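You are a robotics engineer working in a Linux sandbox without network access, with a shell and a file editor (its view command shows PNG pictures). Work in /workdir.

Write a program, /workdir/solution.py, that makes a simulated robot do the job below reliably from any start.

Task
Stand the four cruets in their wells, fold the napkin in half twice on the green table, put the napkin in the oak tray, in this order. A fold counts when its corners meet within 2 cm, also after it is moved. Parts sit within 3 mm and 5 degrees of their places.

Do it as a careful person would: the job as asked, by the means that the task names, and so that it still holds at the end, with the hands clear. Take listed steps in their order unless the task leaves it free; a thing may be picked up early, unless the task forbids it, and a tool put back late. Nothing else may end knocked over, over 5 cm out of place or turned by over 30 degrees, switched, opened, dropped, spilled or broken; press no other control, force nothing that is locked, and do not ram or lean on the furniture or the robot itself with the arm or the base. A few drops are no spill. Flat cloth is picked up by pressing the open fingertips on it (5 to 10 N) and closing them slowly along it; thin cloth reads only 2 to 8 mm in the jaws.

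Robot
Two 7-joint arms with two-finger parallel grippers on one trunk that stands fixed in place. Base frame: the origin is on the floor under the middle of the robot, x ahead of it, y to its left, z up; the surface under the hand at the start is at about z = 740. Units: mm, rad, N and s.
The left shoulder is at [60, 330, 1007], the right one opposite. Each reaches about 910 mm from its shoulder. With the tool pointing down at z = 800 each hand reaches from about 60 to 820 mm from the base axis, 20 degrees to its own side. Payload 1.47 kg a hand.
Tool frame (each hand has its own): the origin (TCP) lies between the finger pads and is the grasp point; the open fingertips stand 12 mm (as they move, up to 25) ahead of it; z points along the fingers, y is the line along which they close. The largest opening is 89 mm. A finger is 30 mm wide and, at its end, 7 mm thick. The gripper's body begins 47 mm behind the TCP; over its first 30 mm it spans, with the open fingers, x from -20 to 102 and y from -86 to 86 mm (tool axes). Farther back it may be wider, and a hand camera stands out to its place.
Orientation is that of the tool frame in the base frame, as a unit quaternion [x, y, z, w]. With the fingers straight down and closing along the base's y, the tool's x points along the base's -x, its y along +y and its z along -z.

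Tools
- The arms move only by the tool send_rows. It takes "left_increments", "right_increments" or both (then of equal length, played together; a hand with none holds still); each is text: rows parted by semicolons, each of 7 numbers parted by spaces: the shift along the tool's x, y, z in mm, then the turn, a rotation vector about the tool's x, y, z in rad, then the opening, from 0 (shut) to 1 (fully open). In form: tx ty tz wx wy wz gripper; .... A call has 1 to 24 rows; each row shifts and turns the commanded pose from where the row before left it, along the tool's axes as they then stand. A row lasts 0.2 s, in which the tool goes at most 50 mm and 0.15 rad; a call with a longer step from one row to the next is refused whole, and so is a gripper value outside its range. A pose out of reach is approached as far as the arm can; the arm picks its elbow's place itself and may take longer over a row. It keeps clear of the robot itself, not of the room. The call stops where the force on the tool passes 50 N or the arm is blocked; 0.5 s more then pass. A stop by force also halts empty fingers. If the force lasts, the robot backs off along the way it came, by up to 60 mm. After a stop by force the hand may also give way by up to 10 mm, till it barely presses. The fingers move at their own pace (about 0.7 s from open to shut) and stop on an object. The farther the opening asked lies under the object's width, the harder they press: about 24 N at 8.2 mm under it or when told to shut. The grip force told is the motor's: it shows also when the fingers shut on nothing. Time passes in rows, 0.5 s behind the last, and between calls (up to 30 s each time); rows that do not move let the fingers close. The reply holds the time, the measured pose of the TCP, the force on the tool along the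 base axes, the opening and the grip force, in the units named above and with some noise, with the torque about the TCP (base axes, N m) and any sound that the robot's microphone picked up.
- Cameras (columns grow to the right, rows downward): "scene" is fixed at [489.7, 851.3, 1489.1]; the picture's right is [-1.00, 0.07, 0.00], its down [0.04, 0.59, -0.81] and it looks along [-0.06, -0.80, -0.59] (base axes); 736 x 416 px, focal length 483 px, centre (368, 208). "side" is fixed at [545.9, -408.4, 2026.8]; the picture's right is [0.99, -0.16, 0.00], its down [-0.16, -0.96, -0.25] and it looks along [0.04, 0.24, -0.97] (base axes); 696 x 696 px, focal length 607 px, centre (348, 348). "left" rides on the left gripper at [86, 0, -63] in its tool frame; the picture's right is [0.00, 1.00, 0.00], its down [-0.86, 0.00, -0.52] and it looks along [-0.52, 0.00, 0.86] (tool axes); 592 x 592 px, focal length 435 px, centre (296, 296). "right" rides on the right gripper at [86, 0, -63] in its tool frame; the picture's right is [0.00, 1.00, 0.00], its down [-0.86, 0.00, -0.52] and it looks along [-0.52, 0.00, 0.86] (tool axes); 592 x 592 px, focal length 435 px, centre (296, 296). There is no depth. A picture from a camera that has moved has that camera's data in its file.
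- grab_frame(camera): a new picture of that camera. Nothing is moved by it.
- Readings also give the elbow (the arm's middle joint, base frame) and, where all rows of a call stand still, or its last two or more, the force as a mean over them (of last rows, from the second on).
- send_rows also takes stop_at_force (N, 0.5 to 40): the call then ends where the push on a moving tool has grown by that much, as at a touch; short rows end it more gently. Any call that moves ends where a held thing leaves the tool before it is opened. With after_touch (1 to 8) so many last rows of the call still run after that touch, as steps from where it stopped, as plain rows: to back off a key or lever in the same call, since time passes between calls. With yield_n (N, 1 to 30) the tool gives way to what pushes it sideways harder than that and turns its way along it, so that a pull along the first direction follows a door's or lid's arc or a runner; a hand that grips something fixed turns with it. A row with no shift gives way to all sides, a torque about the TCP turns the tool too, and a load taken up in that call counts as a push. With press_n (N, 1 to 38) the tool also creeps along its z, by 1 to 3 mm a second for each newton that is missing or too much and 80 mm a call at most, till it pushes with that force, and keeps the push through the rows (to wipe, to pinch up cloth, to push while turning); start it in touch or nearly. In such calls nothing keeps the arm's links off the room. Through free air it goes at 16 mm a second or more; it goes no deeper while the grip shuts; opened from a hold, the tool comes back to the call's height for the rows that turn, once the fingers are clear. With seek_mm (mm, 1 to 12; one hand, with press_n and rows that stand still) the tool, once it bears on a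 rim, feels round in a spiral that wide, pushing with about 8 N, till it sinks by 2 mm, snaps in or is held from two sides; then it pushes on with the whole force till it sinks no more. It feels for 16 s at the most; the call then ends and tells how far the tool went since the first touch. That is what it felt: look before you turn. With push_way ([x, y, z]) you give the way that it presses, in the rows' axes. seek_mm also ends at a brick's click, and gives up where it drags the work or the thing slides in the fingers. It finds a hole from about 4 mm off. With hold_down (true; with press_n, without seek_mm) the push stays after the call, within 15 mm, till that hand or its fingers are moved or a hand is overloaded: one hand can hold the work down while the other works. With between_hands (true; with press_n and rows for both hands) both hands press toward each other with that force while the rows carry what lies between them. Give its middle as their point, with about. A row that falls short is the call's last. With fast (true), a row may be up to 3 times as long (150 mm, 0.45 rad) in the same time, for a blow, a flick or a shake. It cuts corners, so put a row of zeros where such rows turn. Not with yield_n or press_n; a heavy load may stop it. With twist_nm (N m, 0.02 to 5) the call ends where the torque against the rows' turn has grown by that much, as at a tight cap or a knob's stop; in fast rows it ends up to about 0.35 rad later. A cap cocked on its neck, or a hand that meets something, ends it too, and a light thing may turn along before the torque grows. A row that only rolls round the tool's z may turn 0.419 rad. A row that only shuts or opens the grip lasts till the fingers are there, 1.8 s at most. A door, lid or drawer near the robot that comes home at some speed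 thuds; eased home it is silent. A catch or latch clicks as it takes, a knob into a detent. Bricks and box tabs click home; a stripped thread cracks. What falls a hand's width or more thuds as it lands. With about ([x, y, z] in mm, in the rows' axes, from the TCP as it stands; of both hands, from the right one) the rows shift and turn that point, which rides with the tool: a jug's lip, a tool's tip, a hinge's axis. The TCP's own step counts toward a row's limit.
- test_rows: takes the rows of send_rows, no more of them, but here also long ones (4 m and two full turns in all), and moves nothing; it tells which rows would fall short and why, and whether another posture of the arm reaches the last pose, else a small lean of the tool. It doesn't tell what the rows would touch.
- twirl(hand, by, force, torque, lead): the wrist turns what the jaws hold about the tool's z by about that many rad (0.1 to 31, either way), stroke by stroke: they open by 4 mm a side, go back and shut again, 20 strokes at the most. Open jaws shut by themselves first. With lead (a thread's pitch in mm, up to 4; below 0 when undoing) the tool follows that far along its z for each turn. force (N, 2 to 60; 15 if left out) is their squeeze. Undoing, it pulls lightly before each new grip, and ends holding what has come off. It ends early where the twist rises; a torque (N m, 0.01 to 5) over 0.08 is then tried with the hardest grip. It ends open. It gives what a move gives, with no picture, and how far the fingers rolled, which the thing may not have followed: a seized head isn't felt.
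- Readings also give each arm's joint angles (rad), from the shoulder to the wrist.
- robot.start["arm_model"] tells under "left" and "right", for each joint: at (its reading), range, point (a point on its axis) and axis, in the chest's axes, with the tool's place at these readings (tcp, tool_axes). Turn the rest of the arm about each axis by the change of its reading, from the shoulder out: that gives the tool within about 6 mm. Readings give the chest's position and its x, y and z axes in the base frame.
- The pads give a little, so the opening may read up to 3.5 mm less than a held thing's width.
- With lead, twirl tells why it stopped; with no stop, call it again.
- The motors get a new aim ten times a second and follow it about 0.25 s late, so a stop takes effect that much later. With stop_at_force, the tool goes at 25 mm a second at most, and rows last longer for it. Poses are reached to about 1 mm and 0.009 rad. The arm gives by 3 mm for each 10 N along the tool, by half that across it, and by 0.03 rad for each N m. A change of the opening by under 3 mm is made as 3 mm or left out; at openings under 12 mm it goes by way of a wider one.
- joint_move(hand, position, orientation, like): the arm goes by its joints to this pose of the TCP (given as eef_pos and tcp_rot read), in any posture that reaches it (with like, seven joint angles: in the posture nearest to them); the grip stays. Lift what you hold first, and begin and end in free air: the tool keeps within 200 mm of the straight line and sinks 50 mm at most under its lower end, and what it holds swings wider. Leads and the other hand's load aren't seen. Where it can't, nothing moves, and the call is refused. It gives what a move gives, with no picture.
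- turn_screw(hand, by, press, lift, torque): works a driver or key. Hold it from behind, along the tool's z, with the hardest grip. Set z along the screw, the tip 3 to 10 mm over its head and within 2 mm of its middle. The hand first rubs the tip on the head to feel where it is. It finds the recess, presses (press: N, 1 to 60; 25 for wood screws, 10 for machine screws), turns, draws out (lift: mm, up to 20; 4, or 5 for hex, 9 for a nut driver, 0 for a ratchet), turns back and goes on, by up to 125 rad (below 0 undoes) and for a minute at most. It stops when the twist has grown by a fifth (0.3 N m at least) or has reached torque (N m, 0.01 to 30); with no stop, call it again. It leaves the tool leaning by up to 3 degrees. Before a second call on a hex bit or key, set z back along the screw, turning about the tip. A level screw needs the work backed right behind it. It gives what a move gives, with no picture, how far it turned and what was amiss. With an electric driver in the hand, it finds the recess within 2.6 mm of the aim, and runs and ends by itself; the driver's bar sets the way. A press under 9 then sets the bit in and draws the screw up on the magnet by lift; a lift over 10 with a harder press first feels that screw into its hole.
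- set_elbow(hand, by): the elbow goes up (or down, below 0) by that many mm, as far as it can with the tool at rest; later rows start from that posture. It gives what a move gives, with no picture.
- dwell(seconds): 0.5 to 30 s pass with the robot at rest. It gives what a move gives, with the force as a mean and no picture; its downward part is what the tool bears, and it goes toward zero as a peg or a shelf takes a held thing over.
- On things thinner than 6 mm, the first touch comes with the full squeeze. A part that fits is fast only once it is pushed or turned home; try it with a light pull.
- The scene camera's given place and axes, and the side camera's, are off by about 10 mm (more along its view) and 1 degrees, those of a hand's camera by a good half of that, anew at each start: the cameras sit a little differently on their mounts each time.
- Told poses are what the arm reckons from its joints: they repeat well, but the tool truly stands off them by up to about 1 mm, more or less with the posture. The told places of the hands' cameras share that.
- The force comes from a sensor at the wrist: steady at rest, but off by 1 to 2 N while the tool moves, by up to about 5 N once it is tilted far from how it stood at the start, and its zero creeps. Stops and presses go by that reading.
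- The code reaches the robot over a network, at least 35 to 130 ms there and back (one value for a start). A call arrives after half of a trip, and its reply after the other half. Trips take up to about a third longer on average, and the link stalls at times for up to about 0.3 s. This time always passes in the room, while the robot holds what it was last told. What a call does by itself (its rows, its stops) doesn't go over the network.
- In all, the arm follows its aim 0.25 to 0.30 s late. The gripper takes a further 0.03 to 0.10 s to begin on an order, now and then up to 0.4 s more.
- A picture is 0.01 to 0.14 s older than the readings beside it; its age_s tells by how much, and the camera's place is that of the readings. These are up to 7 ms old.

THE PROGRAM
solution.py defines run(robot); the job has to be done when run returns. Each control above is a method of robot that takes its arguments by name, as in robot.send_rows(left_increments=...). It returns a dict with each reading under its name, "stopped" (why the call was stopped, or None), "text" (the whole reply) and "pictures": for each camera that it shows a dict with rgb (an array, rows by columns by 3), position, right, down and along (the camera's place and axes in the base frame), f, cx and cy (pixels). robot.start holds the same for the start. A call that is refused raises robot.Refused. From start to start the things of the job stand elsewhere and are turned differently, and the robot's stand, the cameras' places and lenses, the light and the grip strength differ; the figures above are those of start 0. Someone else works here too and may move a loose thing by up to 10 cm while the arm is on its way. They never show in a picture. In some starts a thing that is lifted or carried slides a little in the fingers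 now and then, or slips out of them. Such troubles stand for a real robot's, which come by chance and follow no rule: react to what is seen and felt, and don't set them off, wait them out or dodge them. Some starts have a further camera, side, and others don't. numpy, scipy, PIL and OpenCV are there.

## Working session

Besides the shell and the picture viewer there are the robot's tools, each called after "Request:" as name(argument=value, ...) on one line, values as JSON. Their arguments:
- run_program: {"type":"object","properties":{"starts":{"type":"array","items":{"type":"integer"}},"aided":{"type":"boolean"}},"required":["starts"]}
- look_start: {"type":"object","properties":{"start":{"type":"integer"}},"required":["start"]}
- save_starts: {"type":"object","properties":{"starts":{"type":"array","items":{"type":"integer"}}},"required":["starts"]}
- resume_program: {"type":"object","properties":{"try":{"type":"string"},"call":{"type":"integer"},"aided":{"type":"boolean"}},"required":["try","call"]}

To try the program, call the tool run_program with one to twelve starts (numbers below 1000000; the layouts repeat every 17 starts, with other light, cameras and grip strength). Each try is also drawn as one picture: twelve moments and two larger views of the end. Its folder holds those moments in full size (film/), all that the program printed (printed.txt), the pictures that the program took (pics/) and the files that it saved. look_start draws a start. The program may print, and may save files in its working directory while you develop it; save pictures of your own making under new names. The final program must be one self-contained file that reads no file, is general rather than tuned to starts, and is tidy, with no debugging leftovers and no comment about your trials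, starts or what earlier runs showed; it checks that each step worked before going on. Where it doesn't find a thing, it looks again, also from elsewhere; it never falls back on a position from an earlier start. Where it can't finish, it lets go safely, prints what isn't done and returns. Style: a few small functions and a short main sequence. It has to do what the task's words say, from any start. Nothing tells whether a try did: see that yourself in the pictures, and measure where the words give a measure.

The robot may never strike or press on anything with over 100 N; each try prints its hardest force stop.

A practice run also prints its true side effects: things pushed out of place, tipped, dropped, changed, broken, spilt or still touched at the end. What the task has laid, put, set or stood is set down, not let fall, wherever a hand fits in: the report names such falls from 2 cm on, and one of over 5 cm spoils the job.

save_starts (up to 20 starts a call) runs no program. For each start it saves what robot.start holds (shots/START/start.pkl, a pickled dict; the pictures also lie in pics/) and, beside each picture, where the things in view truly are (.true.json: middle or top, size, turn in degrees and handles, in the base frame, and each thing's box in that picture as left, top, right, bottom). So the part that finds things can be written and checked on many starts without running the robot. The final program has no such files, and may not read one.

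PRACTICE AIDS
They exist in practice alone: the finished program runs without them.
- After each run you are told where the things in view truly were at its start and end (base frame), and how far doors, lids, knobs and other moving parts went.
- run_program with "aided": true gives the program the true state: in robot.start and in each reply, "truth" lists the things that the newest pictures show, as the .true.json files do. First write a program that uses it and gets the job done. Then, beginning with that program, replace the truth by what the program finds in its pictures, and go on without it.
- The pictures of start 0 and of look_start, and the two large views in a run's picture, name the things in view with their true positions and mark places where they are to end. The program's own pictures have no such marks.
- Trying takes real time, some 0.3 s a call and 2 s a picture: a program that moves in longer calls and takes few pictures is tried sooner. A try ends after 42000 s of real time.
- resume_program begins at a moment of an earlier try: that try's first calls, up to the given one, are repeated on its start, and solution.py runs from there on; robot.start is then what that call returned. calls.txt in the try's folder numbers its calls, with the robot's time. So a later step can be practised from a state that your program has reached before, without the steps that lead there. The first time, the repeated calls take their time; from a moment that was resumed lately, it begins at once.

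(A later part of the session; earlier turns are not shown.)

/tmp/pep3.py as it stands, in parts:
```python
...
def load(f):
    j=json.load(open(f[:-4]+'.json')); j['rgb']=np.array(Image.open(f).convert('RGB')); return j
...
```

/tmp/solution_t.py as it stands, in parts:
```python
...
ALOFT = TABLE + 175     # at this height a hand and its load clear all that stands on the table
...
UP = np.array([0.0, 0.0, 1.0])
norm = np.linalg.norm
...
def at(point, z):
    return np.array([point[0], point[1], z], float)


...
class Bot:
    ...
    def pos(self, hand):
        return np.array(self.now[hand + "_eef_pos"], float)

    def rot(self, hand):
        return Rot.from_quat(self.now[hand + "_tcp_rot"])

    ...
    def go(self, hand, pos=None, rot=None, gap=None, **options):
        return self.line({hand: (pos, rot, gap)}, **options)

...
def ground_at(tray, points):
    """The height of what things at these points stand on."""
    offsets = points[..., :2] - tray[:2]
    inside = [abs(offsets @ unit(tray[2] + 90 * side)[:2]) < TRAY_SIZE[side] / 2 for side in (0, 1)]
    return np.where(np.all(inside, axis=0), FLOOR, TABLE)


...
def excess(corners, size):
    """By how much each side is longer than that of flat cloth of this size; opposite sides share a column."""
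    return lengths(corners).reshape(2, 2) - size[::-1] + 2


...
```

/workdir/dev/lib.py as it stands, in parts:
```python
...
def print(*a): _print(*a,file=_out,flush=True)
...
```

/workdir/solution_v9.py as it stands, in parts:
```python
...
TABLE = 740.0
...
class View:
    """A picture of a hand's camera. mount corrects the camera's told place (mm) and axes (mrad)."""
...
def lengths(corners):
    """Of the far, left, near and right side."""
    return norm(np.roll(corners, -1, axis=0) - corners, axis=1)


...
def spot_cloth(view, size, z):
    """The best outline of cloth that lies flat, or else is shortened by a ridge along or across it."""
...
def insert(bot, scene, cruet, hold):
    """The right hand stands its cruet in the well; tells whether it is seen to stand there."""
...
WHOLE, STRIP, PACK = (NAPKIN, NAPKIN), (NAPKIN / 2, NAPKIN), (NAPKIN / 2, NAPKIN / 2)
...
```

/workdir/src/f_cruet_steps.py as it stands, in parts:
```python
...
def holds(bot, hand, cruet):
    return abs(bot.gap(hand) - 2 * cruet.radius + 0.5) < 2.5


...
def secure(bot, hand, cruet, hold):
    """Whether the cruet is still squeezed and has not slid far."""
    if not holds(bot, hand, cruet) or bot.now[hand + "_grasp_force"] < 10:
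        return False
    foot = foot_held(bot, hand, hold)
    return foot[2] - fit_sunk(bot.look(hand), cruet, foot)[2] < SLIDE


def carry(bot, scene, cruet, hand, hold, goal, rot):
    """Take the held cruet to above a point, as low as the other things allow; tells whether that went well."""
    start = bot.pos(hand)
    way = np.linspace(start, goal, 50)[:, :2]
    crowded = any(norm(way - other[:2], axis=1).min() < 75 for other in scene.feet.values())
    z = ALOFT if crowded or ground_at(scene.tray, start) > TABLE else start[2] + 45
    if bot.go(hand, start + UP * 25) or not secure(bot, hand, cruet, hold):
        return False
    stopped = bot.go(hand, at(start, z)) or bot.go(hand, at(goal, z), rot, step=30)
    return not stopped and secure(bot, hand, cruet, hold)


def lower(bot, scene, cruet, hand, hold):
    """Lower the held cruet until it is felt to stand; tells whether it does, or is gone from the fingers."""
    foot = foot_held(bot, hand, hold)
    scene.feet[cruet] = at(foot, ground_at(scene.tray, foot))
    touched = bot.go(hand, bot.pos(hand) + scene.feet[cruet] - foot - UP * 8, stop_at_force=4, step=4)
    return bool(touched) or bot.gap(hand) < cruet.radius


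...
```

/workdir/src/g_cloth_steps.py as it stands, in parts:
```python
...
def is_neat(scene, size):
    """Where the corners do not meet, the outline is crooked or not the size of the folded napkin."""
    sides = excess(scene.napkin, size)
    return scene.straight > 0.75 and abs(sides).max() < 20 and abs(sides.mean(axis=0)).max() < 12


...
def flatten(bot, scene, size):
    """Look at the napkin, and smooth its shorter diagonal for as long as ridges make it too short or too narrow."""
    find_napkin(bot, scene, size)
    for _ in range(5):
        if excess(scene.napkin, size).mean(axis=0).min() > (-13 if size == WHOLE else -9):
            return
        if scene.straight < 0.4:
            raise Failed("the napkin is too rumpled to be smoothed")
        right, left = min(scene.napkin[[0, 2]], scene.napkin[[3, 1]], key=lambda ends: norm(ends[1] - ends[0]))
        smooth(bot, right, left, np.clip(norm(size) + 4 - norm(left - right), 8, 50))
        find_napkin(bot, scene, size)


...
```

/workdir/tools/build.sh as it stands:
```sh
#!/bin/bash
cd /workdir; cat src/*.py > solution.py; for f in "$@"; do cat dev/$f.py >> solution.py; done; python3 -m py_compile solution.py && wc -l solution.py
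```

View /tmp/a.png

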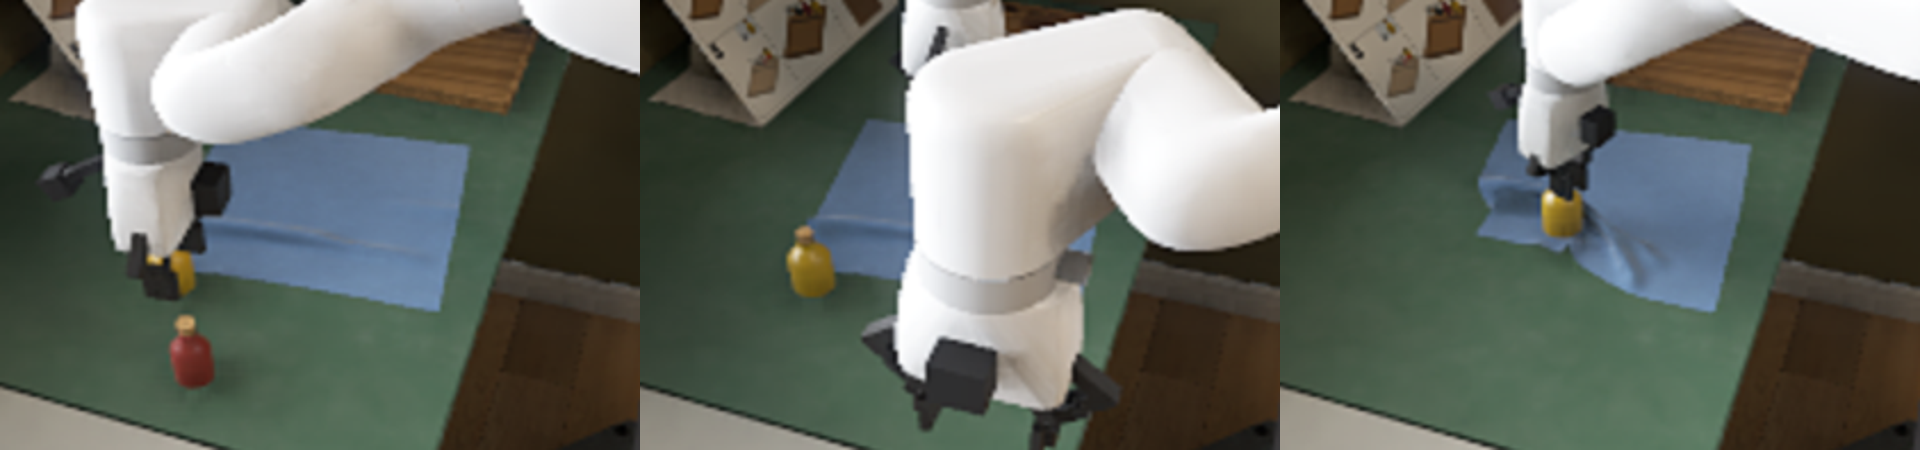

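```bash
cd /workdir && python3 - <<'E'
from PIL import Image, ImageDraw
import json
d='runs/093_start3705/pics/'
fs=['206_left','208_left','212_left','215_left','218_left','221_left','224_left','234_right']
o=Image.new('RGB',(400*4,800))
for k,f in enumerate(fs):
    t=Image.open(d+f+'.png').convert('RGB').resize((400,400)); j=json.load(open(d+f+'.json'))
    ImageDraw.Draw(t).text((3,3),f+' '+str([round(x) for x in j['position']]),fill=(255,255,0))
    o.paste(t,(400*(k%4),400*(k//4)))
o.save('/tmp/a.png')
E
cat src/a_core.py
```

```text
"""Stand four cruets in their wells, fold the napkin in half twice and lay it in the tray."""
from copy import copy
from dataclasses import dataclass, field, replace

import cv2
import numpy as np
from scipy.optimize import least_squares
from scipy.spatial.transform import Rotation as Rot

LEFT, RIGHT = "left", "right"
SIDE = {LEFT: 1, RIGHT: -1}
OTHER = {LEFT: RIGHT, RIGHT: LEFT}
SHOULDER = {LEFT: np.array([60.0, 330.0]), RIGHT: np.array([60.0, -330.0])}
REACH = 685.0           # from the shoulder, with the fingers pointing down
OPEN = 88.9
TABLE = 740.0
ALOFT = TABLE + 175     # at this height a hand and its load clear all that stands on the table
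PARK = {LEFT: ((380, 560, 1020), 90, 0), RIGHT: ((500, -230, 1080), -90, 90)}      # place, yaw, tuck
UP = np.array([0.0, 0.0, 1.0])
norm = np.linalg.norm

TRAY_SIZE = 320.0, 240.0
RIM, FLOOR = TABLE + 24, TABLE + 8      # top of the tray; floor of its wells and of its compartment
WELLS_AHEAD = 120.0                     # of the tray's middle
COMPARTMENT_AHEAD = -36.0
NAPKIN = 340.0


@dataclass(frozen=True)
class Cruet:
    name: str
    colour: str
    radius: float
    shoulder: float     # height up to which it has that radius
    top: float          # radius of its cap or cork
    height: float
    well: float         # place of its well in the row

    @property
    def shaker(self):
        return self.name.endswith("shaker")


CRUETS = (Cruet("salt shaker", "white", 14.0, 58.0, 10.0, 62.0, 97.0),
          Cruet("pepper shaker", "black", 17.0, 62.0, 13.0, 66.0, 42.0),
          Cruet("vinegar cruet", "red", 20.5, 49.5, 9.1, 90.5, -19.0),
          Cruet("oil cruet", "yellow", 24.0, 49.5, 9.1, 90.5, -87.0))


@dataclass
class Scene:
    """What has been seen of the things of the job."""
    tray: np.ndarray = None                         # x, y, yaw
    feet: dict = field(default_factory=dict)        # of the cruets that wait their turn
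    left_at: dict = field(default_factory=dict)     # where a hand last had to do with each cruet
    taken: tuple = None                             # position and rotation of the hand that took the last one
    table: object = None                            # a view of the table between the arms
    napkin: np.ndarray = None                       # corners of its outline
    straight: float = 0.0                           # share of that outline that runs straight from corner to corner


class Failed(Exception):
    """A step could not be finished."""


# ---------------------------------------------------------------- geometry (mm, degrees)

def unit(heading):
    return np.array([np.cos(np.radians(heading)), np.sin(np.radians(heading)), 0.0])


def heading_of(vector):
    return np.degrees(np.arctan2(vector[1], vector[0]))


def wrap(angle):
    return (angle + 180) % 360 - 180


def at(point, z):
    return np.array([point[0], point[1], z], float)


def down(yaw, lean=0.0, toward=0.0):
    """Fingers down, the camera on the side opposite to yaw, the tips leaning toward a heading."""
    tilt = Rot.from_rotvec(unit(toward - 90) * np.radians(lean))
    return tilt * Rot.from_euler("z", yaw, degrees=True) * Rot.from_quat([0, 1, 0, 0])


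def tip(gap):
    """How far the fingertips stand ahead of the TCP at an opening."""
    return np.sqrt(55 ** 2 - (gap / 2 - 9) ** 2) - 30


# ---------------------------------------------------------------- motion

class Bot:
    """The robot with its newest readings; moves are given as poses in the base frame."""

    def __init__(self, robot):
        self.robot = robot
        self.now = dict(robot.start)
        self.asked = {hand: min(OPEN, self.gap(hand)) for hand in SIDE}
        self.mount = {hand: np.zeros(6) for hand in SIDE}

    def pos(self, hand):
        return np.array(self.now[hand + "_eef_pos"], float)

    def rot(self, hand):
        return Rot.from_quat(self.now[hand + "_tcp_rot"])

    def gap(self, hand):
        return self.now[hand + "_finger_gap"]

    def call(self, tool, **args):
        reply = getattr(self.robot, tool)(**args)
        self.now.update(reply)
        return reply.get("stopped")

    def look(self, hand):
        self.call("grab_frame", camera=hand)
        return View(self.now["pictures"][hand], self.mount[hand])

    def play(self, paths, **options):
        """Run {hand: [(position, rotation, opening), ...]}; gives why it was stopped, or None."""
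        last = {hand: (self.pos(hand), self.rot(hand)) for hand in paths}
        for first in range(0, len(next(iter(paths.values()))), 24):
            args = {}
            for hand, path in paths.items():
                rows = []
                for pos, rot, gap in path[first:first + 24]:
                    back = last[hand][1].inv()
                    row = [*back.apply(pos - last[hand][0]), *(back * rot).as_rotvec(), min(1, gap / OPEN)]
                    rows.append(" ".join(f"{value:.4f}" for value in row))
                    last[hand], self.asked[hand] = (pos, rot), gap
                args[hand + "_increments"] = ";".join(rows)
            stopped = self.call("send_rows", **args, **options)
            if stopped:
                return stopped
        return None

    def line(self, goals, step=35.0, **options):
        """Go straight to {hand: (position, rotation, opening)}; None leaves a part as it is."""
        legs, rows = {}, 1
        for hand, (pos, rot, gap) in goals.items():
            shift = np.zeros(3) if pos is None else pos - self.pos(hand)
            turn = np.zeros(3) if rot is None else (rot * self.rot(hand).inv()).as_rotvec()
            legs[hand] = shift, turn, self.asked[hand] if gap is None else gap
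            rows = max(rows, int(np.ceil(max(norm(shift) / step, norm(turn) / 0.13))))
        return self.play({hand: [(self.pos(hand) + shift * t, Rot.from_rotvec(turn * t) * self.rot(hand), gap)
                                 for t in np.arange(1, rows + 1) / rows]
                          for hand, (shift, turn, gap) in legs.items()}, **options)

    def go(self, hand, pos=None, rot=None, gap=None, **options):
        return self.line({hand: (pos, rot, gap)}, **options)

    def grip(self, hands, gaps, **options):
        return self.play({hand: [(self.pos(hand), self.rot(hand), gap) for gap in gaps] for hand in hands}, **options)

    def arm(self, hand, joints):
        """The TCP, the tool's axes and the elbow at these joint angles."""
        model = self.robot.start["arm_model"][hand]
        turn, shift, points = np.eye(3), np.array(self.robot.start["chest position"], float), []
        for point, axis, angle in zip(model["point"], model["axis"], np.subtract(joints, model["at"])):
            points.append(turn @ point + shift)
            turn = turn @ cv2.Rodrigues(np.multiply(axis, angle / norm(axis)))[0]
            shift = points[-1] - turn @ point
        return turn @ model["tcp"] + shift, turn @ np.transpose(model["tool_axes"]), points[3]

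    def posture(self, hand, pos, rot, tuck):
        """Joint angles for a pose, with the elbow tucked in by that much toward the other arm."""
        bearing = heading_of(pos[:2] - SHOULDER[hand])
        inward = unit(bearing - 90 * SIDE[hand])[:2]
        roll = wrap(SIDE[hand] * (heading_of(rot.apply([1, 0, 0])) - bearing))
        swivel = tuck / 150
        usual = np.array([np.radians(-SIDE[hand] * bearing) + swivel, 0.5, -swivel, 1.8, 0, 1, np.radians(roll)])

        def misfit(joints):
            tcp, axes, elbow = self.arm(hand, joints)
            return np.r_[tcp - pos, 300 * cv2.Rodrigues(rot.as_matrix() @ axes.T)[0].ravel(),
                         0.05 * ((elbow[:2] - SHOULDER[hand]) @ inward - tuck), joints - usual]
        lowest = np.where((np.arange(7) == 1) & (tuck != 0), 0.05, -np.inf)
        joints = least_squares(misfit, usual, bounds=(lowest, np.inf), max_nfev=40).x
        return np.radians(wrap(np.degrees(joints)))

    def legs(self, hand, pos, rot, tuck):
        """Poses and postures on the way to a pose: the joints turn evenly, unless the tool would dip or stray."""
        postures = np.array(self.now[hand + "_joint angles"]), self.posture(hand, pos, rot, tuck)
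        count, legs = int(np.abs(postures[1] - postures[0])[:6].max() / 0.5) + 2, []
        for point, like in zip(np.linspace(self.pos(hand), pos, count)[1:-1], np.linspace(*postures, count)[1:-1]):
            tcp, axes, _ = self.arm(hand, like)
            safe = tcp[2] > ALOFT + 20 and norm((tcp - point)[:2]) < 110
            legs.append((tcp, Rot.from_matrix(axes), like) if safe else (point, down(heading_of(-axes[:, 0])), like))
        return legs + [(pos, rot, postures[1])]

    def swing(self, hand, pos, rot, tuck=0.0):
        """Go by the joints, above all that stands on the table. Where a load slips out, it ends and tells so."""
        if self.pos(hand)[2] < ALOFT - 15:
            self.go(hand, at(self.pos(hand), ALOFT))
        for point, turned, like in self.legs(hand, np.array(pos, float), rot, tuck):
            try:
                stopped = self.call("joint_move", hand=hand, position=point.tolist(),
                                    orientation=turned.as_quat().tolist(), like=like.tolist())
            except self.robot.Refused:
                stopped = self.go(hand, point, turned)
            if stopped and "left the tool" not in stopped:
                raise Failed(f"the {hand} arm met something on its way")
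            if stopped:
                return stopped
        return None

    def park(self, hand):
        """Get this hand out of the other one's way."""
        pos, yaw, tuck = PARK[hand]
        if SIDE[hand] * (self.pos(hand)[1] - pos[1]) < -10 or self.pos(hand)[2] < ALOFT - 15:
            self.swing(hand, pos, down(yaw), tuck)

    def look_from(self, hand, pos, yaw, tuck=0.0):
        self.park(OTHER[hand])
        self.swing(hand, pos, down(yaw), tuck)
        return self.look(hand)
```

View /tmp/a.png

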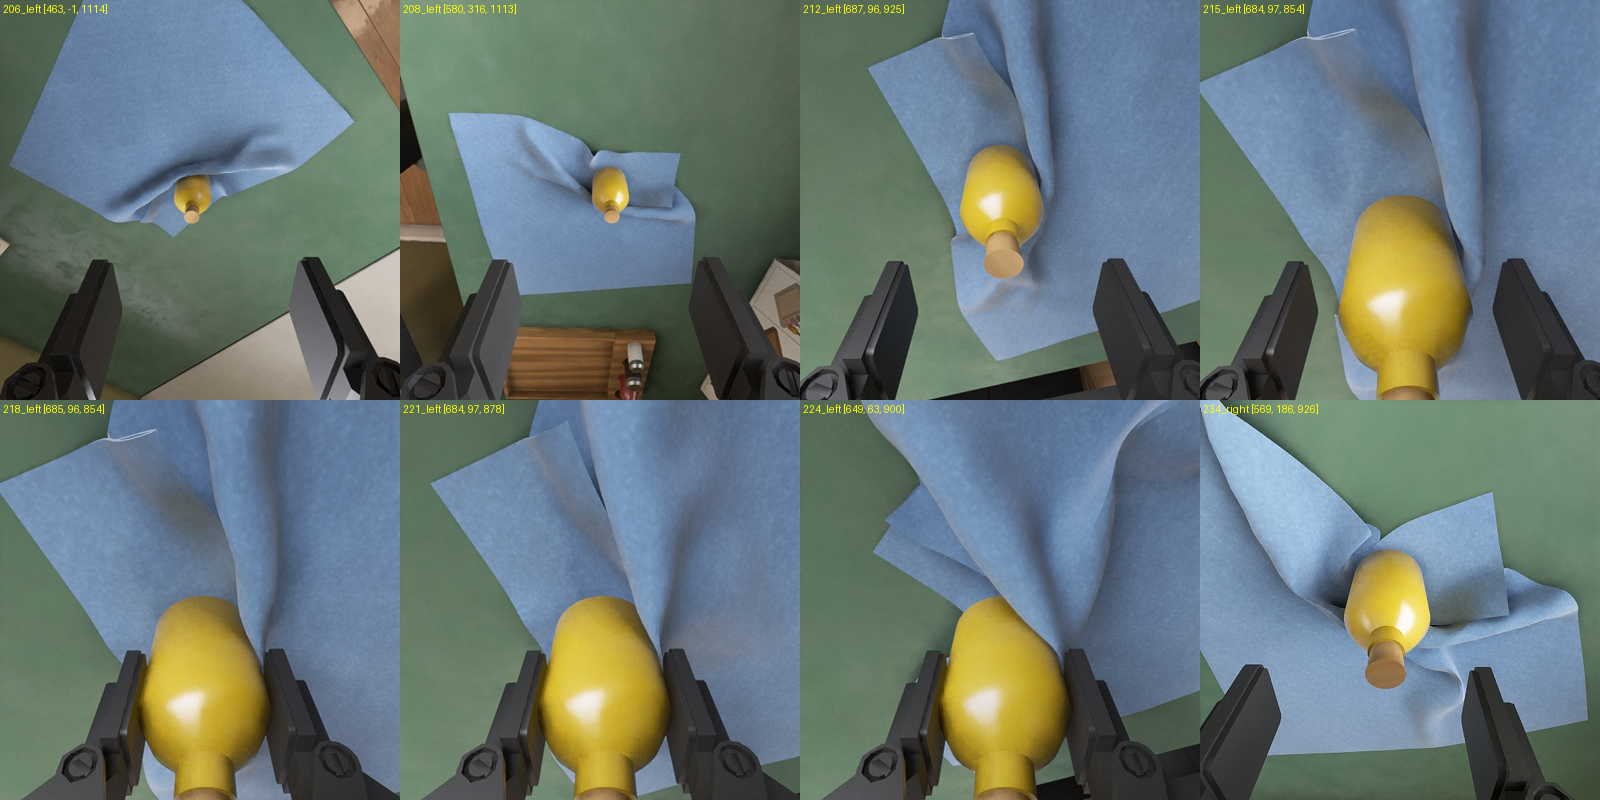

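```bash
cd /workdir && python3 - <<'E'
from PIL import Image, ImageDraw
import json
d='runs/093_start3705/pics/'
fs=['191_left','194_left','197_left','199_left']
o=Image.new('RGB',(400*4,400))
for k,f in enumerate(fs):
    t=Image.open(d+f+'.png').convert('RGB').resize((400,400)); j=json.load(open(d+f+'.json'))
    ImageDraw.Draw(t).text((3,3),f+' '+str([round(x) for x in j['position']]),fill=(255,255,0))
    o.paste(t,(400*(k%4),400*(k//4)))
o.save('/tmp/a.png')
E
cat dev/log.py | head -80
```

```text
# ======== dev
import time, os, json, sys, traceback
_out=open('log.txt','w'); _print=print
def print(*a): _print(*a,file=_out,flush=True)
np.set_printoptions(precision=1,suppress=True,linewidth=200)
_calls=[0]; _T0=time.time(); _truth=[None]; META=[]; K={}; _B=[None]; _stack=[]; _minel=[0]
def startno(): return int(os.getcwd().split('start')[-1].split('_')[0])
_call=Bot.call
def _logged(self,tool,**args):
    _B[0]=self
    try: st=_call(self,tool,**args)
    except Exception as e:
        _calls[0]+=1; print('  #',_calls[0],'REFUSED',tool,str(e)[:200]); raise
    _calls[0]+=1; r=self.now
    if tool=='grab_frame':
        h=args['camera']; _truth[0]=r.get('truth')
        for t in _truth[0] or []:
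            if 'centre' in t: K[t['name']]=t
        META.append(dict(call=_calls[0],hand=h,tag='/'.join(_stack),pos=r[h+'_eef_pos'],rot=r[h+'_tcp_rot'],gap=self.gap(h),truth=_truth[0],mount=self.mount[h].tolist())); json.dump(META,open('meta.json','w'))
    else:
        ex=[l[:110] for l in r['text'].split('\n') if not l.startswith(('left_','right_','chest','time_s','head pan')) and 'joints allow' not in l and 'stops so far' not in l and 'hardest press' not in l and not('as much as was asked' in l and _stack[-1] in('sink','set_down','put_fallen:sal','put_fallen:pep','put_fallen:vin','put_fallen:oil'))]
        if ex: print('  #',_calls[0],r.get('time_s'),_stack[-1:],ex,'ST=%s'%str(st)[:60] if st else '')
        _print(_calls[0],r['time_s'],_stack[-1:],tool,*['%s %s F %s gap %s %s el %s q %s'%(h[0],r[h+'_eef_pos'],r[h+'_force'],r[h+'_finger_gap'],r[h+'_grasp_force'],[int(x) for x in r[h+'_elbow']],[round(x,1) for x in r[h+'_joint angles']]) for h in SIDE if h+'_increments' in args or args.get('hand')==h],file=_all,flush=True)
    return st
_all=open('all.txt','w')
Bot.call=_logged
def _nap():
    t=K.get('napkin')
    if not t: return ''
    c=np.array(t['own_corners']); d=lambda i,j:norm(c[i]-c[j])
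    return 'TRUE pairs %.0f %.0f all %.0f top %.0f %s'%(d(0,3),d(1,2),max(d(i,j) for i in range(4) for j in range(4)),t['top_z'],c[:,:2].astype(int).tolist())
def _cr(c):
    t=K.get(c.name); return None if t is None else (np.array(t['centre'])-UP*c.height/2).round(1),t and t['tilt']
def _watch(name,report=None):
    if name not in globals(): return
    f=globals()[name]
    def g(*a,**k):
        _stack.append(name+''.join(':'+x.name[:3] for x in a if isinstance(x,Cruet)) if name not in('sink','set_down') else name)
        try: r=f(*a,**k)
        finally: _stack.pop()
        if report:
            try: print('%d t%.0f'%(_calls[0],_B[0].now['time_s']),name,*report(r,*a))
            except Exception as e: print('report',name,repr(e))
        return r
    globals()[name]=g
def _tray(s): return s.tray.round(1), K.get('oak tray') and (s.tray-np.r_[K['oak tray']['centre'][:2],K['oak tray']['yaw']+90]).round(1)
_watch('find_tray',lambda r,b,s:_tray(s)); _watch('measure_tray',lambda r,b,s:(*_tray(s),b.mount[RIGHT]))
_watch('survey_cruets',lambda r,b,s:(b.mount[LEFT],*[(c.name[:3],(s.feet[c]-(_cr(c)[0] if c.name in K else 0))[:2].round(1).tolist()) for c in s.feet]))
_watch('approach',lambda r,b,s,c,h:(c.name[:3],h,r,s.feet.get(c),*_cr(c)))
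_watch('take',lambda r,b,s,c,h:(c.name[:3],h,r,b.gap(h),None if r is None else (foot_held(b,h,r)-_cr(c)[0])[:2]))
_watch('set_down',lambda r,b,s,c,h,*a:(s.feet.get(c),))
_watch('secure',lambda r,b,h,c,hold:(r,) if r else (r,b.gap(h),b.now[h+'_grasp_force'],b.pos(h),*_cr(c)))
_watch('sink',lambda r,b,w,l,f:(r,'hold',l,'z %.1f'%(foot_held(b,RIGHT,l)[2]-FLOOR),'xy',(foot_held(b,RIGHT,l)-w)[:2],'el',b.now['right_elbow']))
_watch('insert',lambda r,b,s,c,h:(c.name[:3],r,*(((_cr(c)[0]-well_of(np.r_[K['oak tray']['centre'][:2],K['oak tray']['yaw']+90],c)),_cr(c)[1]) if c.name in K else ())))
_watch('stands_in',lambda r,v,c,w:(c.name[:3],r))
_watch('spot_cloth',lambda r,v,s,z:(None,) if r[0] is None else (r[0][:,:2].round().astype(int).tolist(),lengths(r[0]).round(),'%.2f'%r[1],_nap()))
_watch('squeeze',lambda r,b,sp,*a:[(h[0],b.gap(h),b.now[h+'_grasp_force']) for h in sp]); _watch('is_neat',lambda r,*a:(r,))
_watch('spot_fallen',lambda r,v,c,p:(c.name[:3],None if r[0] is None else r,*_cr(c))); _watch('take_fallen',lambda r,b,c,h,p,ro:(h,r,b.gap(h),b.now[h+'_joint angles'])); _watch('put_fallen',lambda r,b,c,h,p,ro:(h,r,p))
for _n in('seen_in_well','look_around','carry','seat','find_cruet','lay','find_napkin','stand_cruets','fold_once','fold_again','put_in_tray','let_go','pinch','release','bear_on','lay_strip','lay_pack','take_pack'): _watch(_n)
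_watch('smooth',lambda *a:('SM',))
STEPS=tuple((globals()[f.__name__],n) for f,n in STEPS)
_run=run
def run(robot):
    try: _run(robot)
    except Exception: print(traceback.format_exc())
    print('END real %.0f'%(time.time()-_T0),'t',_B[0].now['time_s'],_nap())
```

View /tmp/a.png

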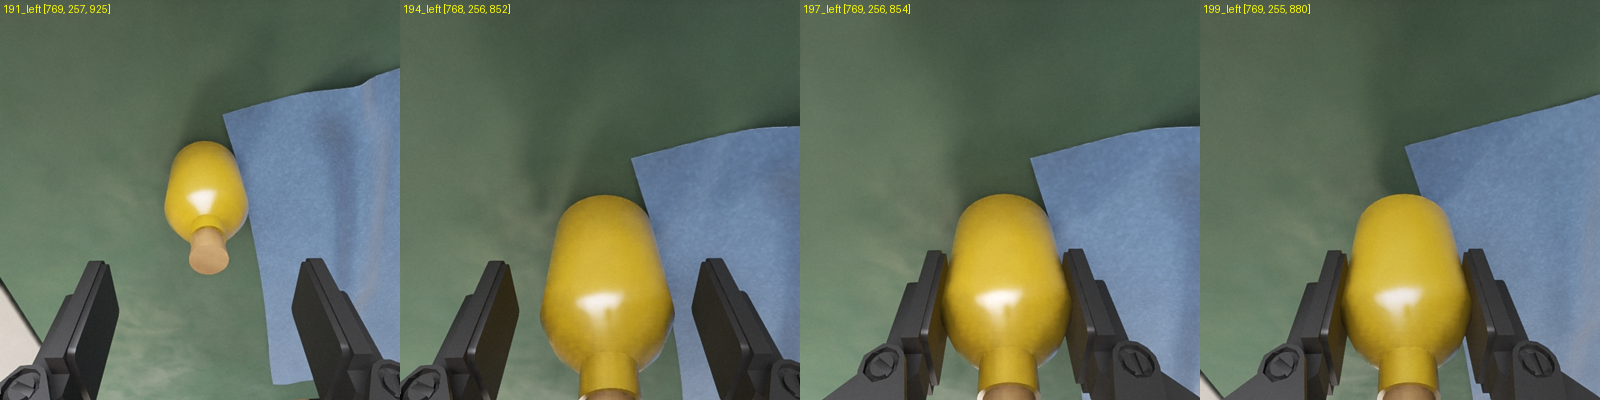

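```bash
cd /workdir && grep -h "secure False" runs/0[4-9]*/log.txt | awk '{print $5}' | sort -n | awk '{printf "%d ", $1} END{print ""}'; grep -H "secure False" runs/0[4-9]*/log.txt | awk '$5>5 && $5<26' | cut -c1-170 | tail -20
python3 - <<'E'
import sys, json, numpy as np
sys.path.insert(0,'/workdir')
from PIL import Image
from solution_v9 import *
for f,size in (('266',WHOLE),('286',WHOLE),('303',WHOLE),('325',STRIP)):
    p=f'runs/093_start3705/pics/{f}_right'
    j=json.load(open(p+'.json')); j['rgb']=np.array(Image.open(p+'.png').convert('RGB')); v=View(j,np.zeros(6))
    c,s=spot_cloth(v,size,TABLE+2); print(f, np.round(j['position']), None if c is None else (c[:,:2].round().tolist(), lengths(c).round()), s)
E
```

```text
27 33 35 47 
266 [ 365.   29. 1184.] ([[771.0, -75.0], [648.0, 245.0], [408.0, 202.0], [436.0, -138.0]], array([343., 244., 342., 341.])) 0.31666666666666665
286 [ 366.   54. 1183.] ([[785.0, -89.0], [675.0, 228.0], [419.0, 214.0], [447.0, -116.0]], array([335., 256., 332., 339.])) 0.5833333333333334
303 [ 361.   72. 1183.] ([[771.0, -95.0], [707.0, 211.0], [392.0, 198.0], [437.0, -137.0]], array([313., 316., 338., 337.])) 0.65
325 [ 308.   10. 1183.] ([[611.0, -170.0], [613.0, 142.0], [439.0, 165.0], [440.0, -191.0]], array([312., 175., 356., 173.])) 0.7333333333333333
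```

```bash
cd /workdir && ls runs/*/log.txt | wc -l; grep -H "secure False" runs/*/log.txt | cut -c1-190 | tail -30; grep -l "left the tool" runs/*/log.txt | wc -l; grep -h "left the tool" runs/*/log.txt | cut -c1-200 | tail -20
```

```text
519
runs/014_start2028/log.txt:171 t222 secure False 40.3 0.1 [381.6 186.2 815.4] [382.  187.  740.8] 0
runs/019_start3181/log.txt:115 t163 secure False 34.1 8.8 [319.  178.7 815.4] [320. 179. 740.] 0
runs/021_start3219/log.txt:188 t286 secure False 8.1 3.9 [529.8 -69.6 832.5] [504.  20. 766.] 0
runs/024_start3279/log.txt:568 t980 secure False 47.3 0.0 [ 529.7 -466.3  824.5] [ 529.  -467.   747.8] 0
runs/024_start3283/log.txt:412 t676 secure False 46.8 27.1 [ 541.3 -351.   822.3] [ 540.  -369.   772.8] 0
runs/025_start3298/log.txt:73 t99 secure False 28.1 28.1 [ 630.9 -170.4  829.9] [ 631. -171.  766.] 1
runs/025_start3304/log.txt:64 t88 secure False 27.5 21.0 [512.3  99.3 815.9] [512.  99. 751.] 1
runs/025_start3304/log.txt:81 t105 secure False 27.5 28.1 [530.1 -70.  829.7] [530. -69. 761.] 1
runs/025_start3304/log.txt:95 t121 secure False 27.5 0.2 [531.  -69.6 815.3] [530. -69. 741.] 1
runs/041_start3541/log.txt:65 t82 secure False 27.5 14.8 [491.   98.9 814.3] [491.  98. 741.] 0
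runs/041_start3543/log.txt:168 t221 secure False 47.2 27.5 [ 681.9 -168.8  833.6] [ 682.  -169.   766.8] 1
runs/041_start3550/log.txt:136 t169 secure False 35.6 14.8 [405.1 328.4 816.3] [408.  328.  740.8] 0
runs/041_start3551/log.txt:92 t122 secure False 33.7 0.5 [495.1 251.5 815.8] [496. 252. 740.] 0
39
right [453.9  96.  831.8] 0.0 20.0 [-0.4, 0.4, 3.2] stopped in row 5 (right hand): the held thing left the tool; the commanded pose is now the measured one
  # 104 200.7 ['release'] ['stopped in row 2 (left hand): the held thing left the tool; the commanded pose is now the measured one'] ST=stopped in row 2 (left hand): the held thing left the tool; 
  # 103 179.0 ['release'] ['stopped in row 2 (right hand): the held thing left the tool; the commanded pose is now the measured one'] ST=stopped in row 2 (right hand): the held thing left the tool;
  # 203 269.1 ['carry:oil'] ['stopped in row 1 (right hand): the held thing left the tool; the commanded pose is now the measured one'] ST=stopped in row 1 (right hand): the held thing left the tool;
  # 200 244.8 ['carry:oil'] ['stopped in row 1 (left hand): the held thing left the tool; the commanded pose is now the measured one'] ST=stopped in row 1 (left hand): the held thing left the tool; 
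  # 212 279.1 ['carry:oil'] ['stopped in row 8 (right hand): the held thing left the tool; the commanded pose is now the measured one'] ST=stopped in row 8 (right hand): the held thing left the tool;
  # 90 175.2 ['pinch'] ['stopped in row 3 (right hand): the held thing left the tool; the commanded pose is now the measured one'] ST=stopped in row 3 (right hand): the held thing left the tool;
  # 110 206.0 ['pinch'] ['stopped in row 3 (left hand): the held thing left the tool; the commanded pose is now the measured one'] ST=stopped in row 3 (left hand): the held thing left the tool; 
  # 171 308.1 ['pinch'] ['stopped in row 4 (left hand): the held thing left the tool; the commanded pose is now the measured one'] ST=stopped in row 4 (left hand): the held thing left the tool; 
  # 104 198.7 ['release'] ['stopped in row 2 (right hand): the held thing left the tool; the commanded pose is now the measured one'] ST=stopped in row 2 (right hand): the held thing left the tool;
  # 86 162.9 ['release'] ['stopped in row 2 (left hand): the held thing left the tool; the commanded pose is now the measured one'] ST=stopped in row 2 (left hand): the held thing left the tool; 
  # 45 68.6 ['release'] ['stopped in row 2 (left hand): the held thing left the tool; the commanded pose is now the measured one'] ST=stopped in row 2 (left hand): the held thing left the tool; 
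  # 57 91.1 ['release'] ['stopped in row 2 (left hand): the held thing left the tool; the commanded pose is now the measured one'] ST=stopped in row 2 (left hand): the held thing left the tool; 
  # 145 196.0 ['carry:vin'] ['stopped in row 7 (right hand): the held thing left the tool; the commanded pose is now the measured one'] ST=stopped in row 7 (right hand): the held thing left the tool;
  # 126 213.5 ['release'] ['stopped in row 2 (right hand): the held thing left the tool; the commanded pose is now the measured one'] ST=stopped in row 2 (right hand): the held thing left the tool;
  # 111 177.2 ['release'] ['stopped in row 2 (right hand): the held thing left the tool; the commanded pose is now the measured one'] ST=stopped in row 2 (right hand): the held thing left the tool;
  # 156 254.5 ['release'] ['stopped in row 2 (right hand): the held thing left the tool; the commanded pose is now the measured one'] ST=stopped in row 2 (right hand): the held thing left the tool;
  # 154 261.1 ['release'] ['stopped in row 2 (left hand): the held thing left the tool; the commanded pose is now the measured one'] ST=stopped in row 2 (left hand): the held thing left the tool; 
  # 111 204.2 ['release'] ['stopped in row 2 (right hand): the held thing left the tool; the commanded pose is now the measured one'] ST=stopped in row 2 (right hand): the held thing left the tool;
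  # 108 198.2 ['release'] ['stopped in row 2 (left hand): the held thing left the tool; the commanded pose is now the measured one'] ST=stopped in row 2 (left hand): the held thing left the tool; 
```

```bash
cd /workdir && python3 - <<'E'
import glob,re,numpy as np
W=[];S=[]
for f in sorted(glob.glob('runs/0[6-9]*/log.txt')):
    for l in open(f):
        m=re.search(r'spot_cloth \[\[.*?\]\] \[(.*?)\] (\d\.\d\d)',l)
        if not m: continue
        L=np.array(m[1].split(),float); s=float(m[2])
        if L[1]>260: W.append((*L,s,f))
        elif L[0]>260: S.append((*L,s,f))
for name,A,size,thr in(('whole',W,[338,338],-13),('strip',S,[338,168],-9)):
    ok=[a for a in A if (np.reshape(a[:4],(2,2))-size).mean(0).min()>thr]
    s=np.array([a[4] for a in ok]); mn=np.array([(np.reshape(a[:4],(2,2))-size).min() for a in ok])
    print(name,len(A),len(ok),'straight pct',np.percentile(s,[0,1,2,5,10,25,50]).round(2),'min side',np.percentile(mn,[0,1,2,5,10,25,50]).round())
    for a in ok:
        if a[4]<0.78 or (np.reshape(a[:4],(2,2))-size).min()<-17: print('  ',a)
E
```

```text
whole 286 240 straight pct [0.78 0.81 0.82 0.84 0.86 0.88 0.89] min side [-17. -15. -14. -14. -13. -12. -12.]
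strip 865 759 straight pct [0.54 0.67 0.72 0.78 0.81 0.88 0.93] min side [-23. -16. -14. -12. -10.  -7.  -4.]
   (np.float64(350.0), np.float64(170.0), np.float64(345.0), np.float64(169.0), 0.57, 'runs/062_start3530/log.txt')
   (np.float64(333.0), np.float64(166.0), np.float64(335.0), np.float64(164.0), 0.74, 'runs/062_start3535/log.txt')
   (np.float64(358.0), np.float64(161.0), np.float64(356.0), np.float64(171.0), 0.54, 'runs/063_start3516/log.txt')
   (np.float64(330.0), np.float64(165.0), np.float64(332.0), np.float64(168.0), 0.54, 'runs/063_start3516/log.txt')
   (np.float64(362.0), np.float64(179.0), np.float64(366.0), np.float64(145.0), 0.72, 'runs/063_start3516/log.txt')
   (np.float64(320.0), np.float64(159.0), np.float64(341.0), np.float64(174.0), 0.82, 'runs/063_start3518/log.txt')
   (np.float64(336.0), np.float64(159.0), np.float64(332.0), np.float64(161.0), 0.76, 'runs/063_start3533/log.txt')
   (np.float64(338.0), np.float64(163.0), np.float64(339.0), np.float64(168.0), 0.74, 'runs/063_start3535/log.txt')
   (np.float64(335.0), np.float64(159.0), np.float64(336.0), np.float64(167.0), 0.77, 'runs/063_start3540/log.txt')
   (np.float64(330.0), np.float64(171.0), np.float64(337.0), np.float64(170.0), 0.68, 'runs/065_start3518/log.txt')
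   (np.float64(332.0), np.float64(173.0), np.float64(343.0), np.float64(167.0), 0.76, 'runs/065_start3535/log.txt')
   (np.float64(338.0), np.float64(171.0), np.float64(330.0), np.float64(165.0), 0.72, 'runs/066_start3525/log.txt')
   (np.float64(342.0), np.float64(181.0), np.float64(331.0), np.float64(171.0), 0.68, 'runs/068_start3521/log.txt')
   (np.float64(323.0), np.float64(182.0), np.float64(349.0), np.float64(174.0), 0.62, 'runs/068_start3521/log.txt')
   (np.float64(325.0), np.float64(163.0), np.float64(341.0), np.float64(183.0), 0.63, 'runs/068_start3521/log.txt')
   (np.float64(327.0), np.float64(184.0), np.float64(343.0), np.float64(178.0), 0.66, 'runs/068_start3521/log.txt')
   (np.float64(337.0), np.float64(193.0), np.float64(341.0), np.float64(178.0), 0.68, 'runs/068_start3521/log.txt')
   (np.float64(329.0), np.float64(194.0), np.float64(343.0), np.float64(180.0), 0.68, 'runs/068_start3521/log.txt')
   (np.float64(329.0), np.float64(195.0), np.float64(343.0), np.float64(180.0), 0.72, 'runs/068_start3521/log.txt')
   (np.float64(331.0), np.float64(192.0), np.float64(343.0), np.float64(181.0), 0.71, 'runs/068_start3521/log.txt')
   (np.float64(336.0), np.float64(180.0), np.float64(348.0), np.float64(176.0), 0.77, 'runs/070_start3518/log.txt')
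   (np.float64(335.0), np.float64(171.0), np.float64(346.0), np.float64(160.0), 0.67, 'runs/070_start3518/log.txt')
   (np.float64(330.0), np.float64(170.0), np.float64(346.0), np.float64(168.0), 0.77, 'runs/070_start3523/log.txt')
   (np.float64(334.0), np.float64(176.0), np.float64(338.0), np.float64(170.0), 0.63, 'runs/070_start3527/log.txt')
   (np.float64(332.0), np.float64(180.0), np.float64(355.0), np.float64(165.0), 0.74, 'runs/070_start3528/log.txt')
   (np.float64(326.0), np.float64(189.0), np.float64(359.0), np.float64(169.0), 0.75, 'runs/070_start3528/log.txt')
   (np.float64(332.0), np.float64(192.0), np.float64(360.0), np.float64(176.0), 0.77, 'runs/070_start3528/log.txt')
   (np.float64(325.0), np.float64(178.0), np.float64(340.0), np.float64(173.0), 0.57, 'runs/070_start3528/log.txt')
   (np.float64(329.0), np.float64(172.0), np.float64(346.0), np.float64(174.0), 0.72, 'runs/070_start3535/log.txt')
   (np.float64(330.0), np.float64(174.0), np.float64(346.0), np.float64(171.0), 0.76, 'runs/070_start3535/log.txt')
   (np.float64(335.0), np.float64(188.0), np.float64(357.0), np.float64(174.0), 0.72, 'runs/070_start3535/log.txt')
   (np.float64(335.0), np.float64(186.0), np.float64(357.0), np.float64(174.0), 0.72, 'runs/070_start3535/log.txt')
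   (np.float64(322.0), np.float64(166.0), np.float64(339.0), np.float64(170.0), 0.76, 'runs/070_start3538/log.txt')
   (np.float64(340.0), np.float64(171.0), np.float64(319.0), np.float64(158.0), 0.78, 'runs/088_start3516/log.txt')
   (np.float64(336.0), np.float64(163.0), np.float64(332.0), np.float64(168.0), 0.75, 'runs/088_start3523/log.txt')
   (np.float64(335.0), np.float64(161.0), np.float64(330.0), np.float64(169.0), 0.75, 'runs/088_start3535/log.txt')
   (np.float64(338.0), np.float64(160.0), np.float64(326.0), np.float64(169.0), 0.7, 'runs/088_start3535/log.txt')
   (np.float64(339.0), np.float64(170.0), np.float64(321.0), np.float64(167.0), 0.77, 'runs/089_start3535/log.txt')
```

```bash
cd /workdir && cat dev/e43.py; echo ------; cat dev/lib45.py | head -60; sed -n 238,252p runs/093_start3705/calls.txt
```

```text
_TRAY=[560.99, -328.03, 0.1]; _MOUNT=[-0.03, 2.36, 9.71, 19.12, -5.4, -0.52]; _NAP=[[587.3, -50.5, 742.0], [587.3, 117.7, 742.0], [400.0, 124.5, 742.0], [417.2, -59.7, 742.0]]
import pickle
def _run(robot):
    if 'arm_model' not in robot.start:
        robot.start['arm_model']=pickle.load(open(sorted(__import__('glob').glob('/workdir/shots/*/start.pkl'))[0],'rb'))['arm_model']
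    bot,scene=Bot(robot),Scene(); bot.mount[RIGHT][:]=_MOUNT; scene.tray=np.array(_TRAY); scene.napkin=np.array(_NAP)
    try: put_in_tray(bot,scene); print('DONE')
    except Failed as e: print('Stopped',e)
_th=thickness
def thickness(bot,hand):
    t=_th(bot,hand); print('thickness %.2f'%t,bot.gap(hand),bot.now[hand+'_grasp_force'],bot.pos(hand)); return t
------

# thickness against true offset of the layers; a second grip in place
STARTS=[3516,3518,3521,3523,3527,3540,3525,3528,3530,3533,3535,3538]
def _state(scene):
    c=np.array(K['napkin']['own_corners']); s=scene.napkin
    u=unit(heading_of(s[1]+s[2]-s[0]-s[3])-90); v=np.cross(UP,u)
    return dict(len=[round(norm(c[0]-c[1])),round(norm(c[2]-c[3]))],a=[round((c[0]-c[3])@u),round((c[0]-c[3])@v)],b=[round((c[1]-c[2])@u),round((c[1]-c[2])@v)],top=round(K['napkin']['top_z']-TABLE),ex=excess(s,STRIP).round().astype(int).ravel().tolist())
def _spots(bot,scene,lean):
    far_right, far_left, near_left, near_right = scene.napkin
    yaw = heading_of(far_left + near_left - far_right - near_right) - 90
    middle, half = scene.napkin.mean(axis=0), np.mean(lengths(scene.napkin)[1::2]) / 2
    far = middle + unit(yaw) * (half - 18) + unit(yaw + 90) * 1.4 + UP * 1.8
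    near = middle - unit(yaw) * (half - 22) - unit(yaw + 90) * 1.5 + UP * max(1,2.5*lean/14)
    spots = {LEFT: (far, down(yaw + 180, 10, yaw + 180), 0), RIGHT: (near, down(yaw, lean, yaw), 0)}
    bot.swing(LEFT, far + [30, 200, 190], down(yaw + 180), -180)
    bot.swing(RIGHT, near + UP * 130, down(yaw), -35)
    bot.go(LEFT, far + UP * 130)
    return spots
def _miss(bot,scene,spread,lean=0):
    spots=_spots(bot,scene,lean)
    bear_on(bot,spots,48,10); slide(bot,spots,0,1,10,RIGHT); squeeze(bot,spots)
    bot.play({hand: [(bot.pos(hand) + UP * 18, bot.rot(hand), 0)] * 5 for hand in spots})
    g=[round(thickness(bot,h),1) for h in SIDE]
    if spread:
        bot.line({hand: (bot.pos(hand) - UP * 17, None, None) for hand in spots}, step=6)
        bot.grip(spots, [0, 0], press_n=8); slide(bot, spots, 70, 3, 8); release(bot, spots, UP * 40, 70)
    else:
        bot.line({hand: (bot.pos(hand) - UP * 12, None, None) for hand in spots}, step=6)
        release(bot, spots, UP * 40, 50)
    bot.go(LEFT, bot.pos(LEFT) + [0, 350, 30])
    return g
def _stroke(bot,right,left,by,inside=55,F=5):
    stroke=unit(heading_of(left-right))*by
    bear_on(bot, span(bot, right, left, inside), 24, F)
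    bot.line({hand: (bot.pos(hand) + stroke * SIDE[hand], None, None) for hand in SIDE}, step=3, press_n=F)
    release(bot, SIDE, UP * 40)
def _edge(bot,scene,by,far=False):
    fr,fl,nl,nr=scene.napkin; t=0.8 if far else 0.2
    _stroke(bot,nr+(fr-nr)*t,nl+(fl-nl)*t,by,45)
238 318.4 s send_rows
239 319.6 s send_rows
240 321.6 s send_rows
241 322.4 s send_rows
242 323.5 s send_rows
243 324.9 s send_rows
244 325.7 s send_rows
245 327.7 s joint_move
246 330.3 s joint_move
247 331.2 s send_rows
248 332.6 s joint_move
249 334.7 s joint_move
250 334.7 s grab_frame
251 337.1 s joint_move
252 339.0 s joint_move
```

```bash
cd /workdir && cp -r src src_bak_093 && python3 - <<'E'
p='src/f_cruet_steps.py'; s=open(p).read()
old=s[s.index('def carry('):s.index('def lower(')]
new='''def carry(bot, scene, cruet, hand, hold, goal, rot):
    """Take the held cruet to above a point, as low as the other things allow; tells whether that went well.

    A low way is gone in short legs, since a cruet that slides down to its neck would be dragged over the table."""
    start, turn = bot.pos(hand), (bot.rot(hand) * rot.inv()).as_rotvec()
    way = np.linspace(start, goal, 50)[:, :2]
    crowded = any(norm(way - other[:2], axis=1).min() < 75 for other in scene.feet.values())
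    z = ALOFT if crowded or ground_at(scene.tray, start) > TABLE else start[2] + 45
    if bot.go(hand, start + UP * 25) or not secure(bot, hand, cruet, hold):
        return False
    legs = 1 if z == ALOFT else 1 + int(norm(way[-1] - way[0]) / 60)
    for rest in np.linspace(1, 0, legs + 1):
        stopped = bot.go(hand, at(goal + (start - goal) * rest, z), Rot.from_rotvec(turn * rest) * rot, step=30)
        if stopped or not holds(bot, hand, cruet):
            return False
    return secure(bot, hand, cruet, hold)


'''
s=s.replace(old,new); open(p,'w').write(s)
p='src/g_cloth_steps.py'; s=open(p).read()
s=s.replace('''    """Look at the napkin, and smooth its shorter diagonal for as long as ridges make it too short or too narrow."""
''','''    """Look at the napkin, and smooth its shorter diagonal for as long as ridges make it crooked or too small."""
''')
s=s.replace('''        if excess(scene.napkin, size).mean(axis=0).min() > (-13 if size == WHOLE else -9):
''','''        if is_neat(scene, size) and excess(scene.napkin, size).mean(axis=0).min() > (-13 if size == WHOLE else -9):
''')
open(p,'w').write(s)
E
diff -r src_bak_093 src; tools/build.sh log
```

```text
diff -r src_bak_093/f_cruet_steps.py src/f_cruet_steps.py
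232,233c232,235
<     """Take the held cruet to above a point, as low as the other things allow; tells whether that went well."""
<     start = bot.pos(hand)
---
>     """Take the held cruet to above a point, as low as the other things allow; tells whether that went well.
> 
>     A low way is gone in short legs, since a cruet that slides down to its neck would be dragged over the table."""
>     start, turn = bot.pos(hand), (bot.rot(hand) * rot.inv()).as_rotvec()
239,240c241,246
<     stopped = bot.go(hand, at(start, z)) or bot.go(hand, at(goal, z), rot, step=30)
<     return not stopped and secure(bot, hand, cruet, hold)
---
>     legs = 1 if z == ALOFT else 1 + int(norm(way[-1] - way[0]) / 60)
>     for rest in np.linspace(1, 0, legs + 1):
>         stopped = bot.go(hand, at(goal + (start - goal) * rest, z), Rot.from_rotvec(turn * rest) * rot, step=30)
>         if stopped or not holds(bot, hand, cruet):
>             return False
>     return secure(bot, hand, cruet, hold)
diff -r src_bak_093/g_cloth_steps.py src/g_cloth_steps.py
129c129
<     """Look at the napkin, and smooth its shorter diagonal for as long as ridges make it too short or too narrow."""
---
>     """Look at the napkin, and smooth its shorter diagonal for as long as ridges make it crooked or too small."""
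132c132
<         if excess(scene.napkin, size).mean(axis=0).min() > (-13 if size == WHOLE else -9):
---
>         if is_neat(scene, size) and excess(scene.napkin, size).mean(axis=0).min() > (-13 if size == WHOLE else -9):
1331 solution.py
```

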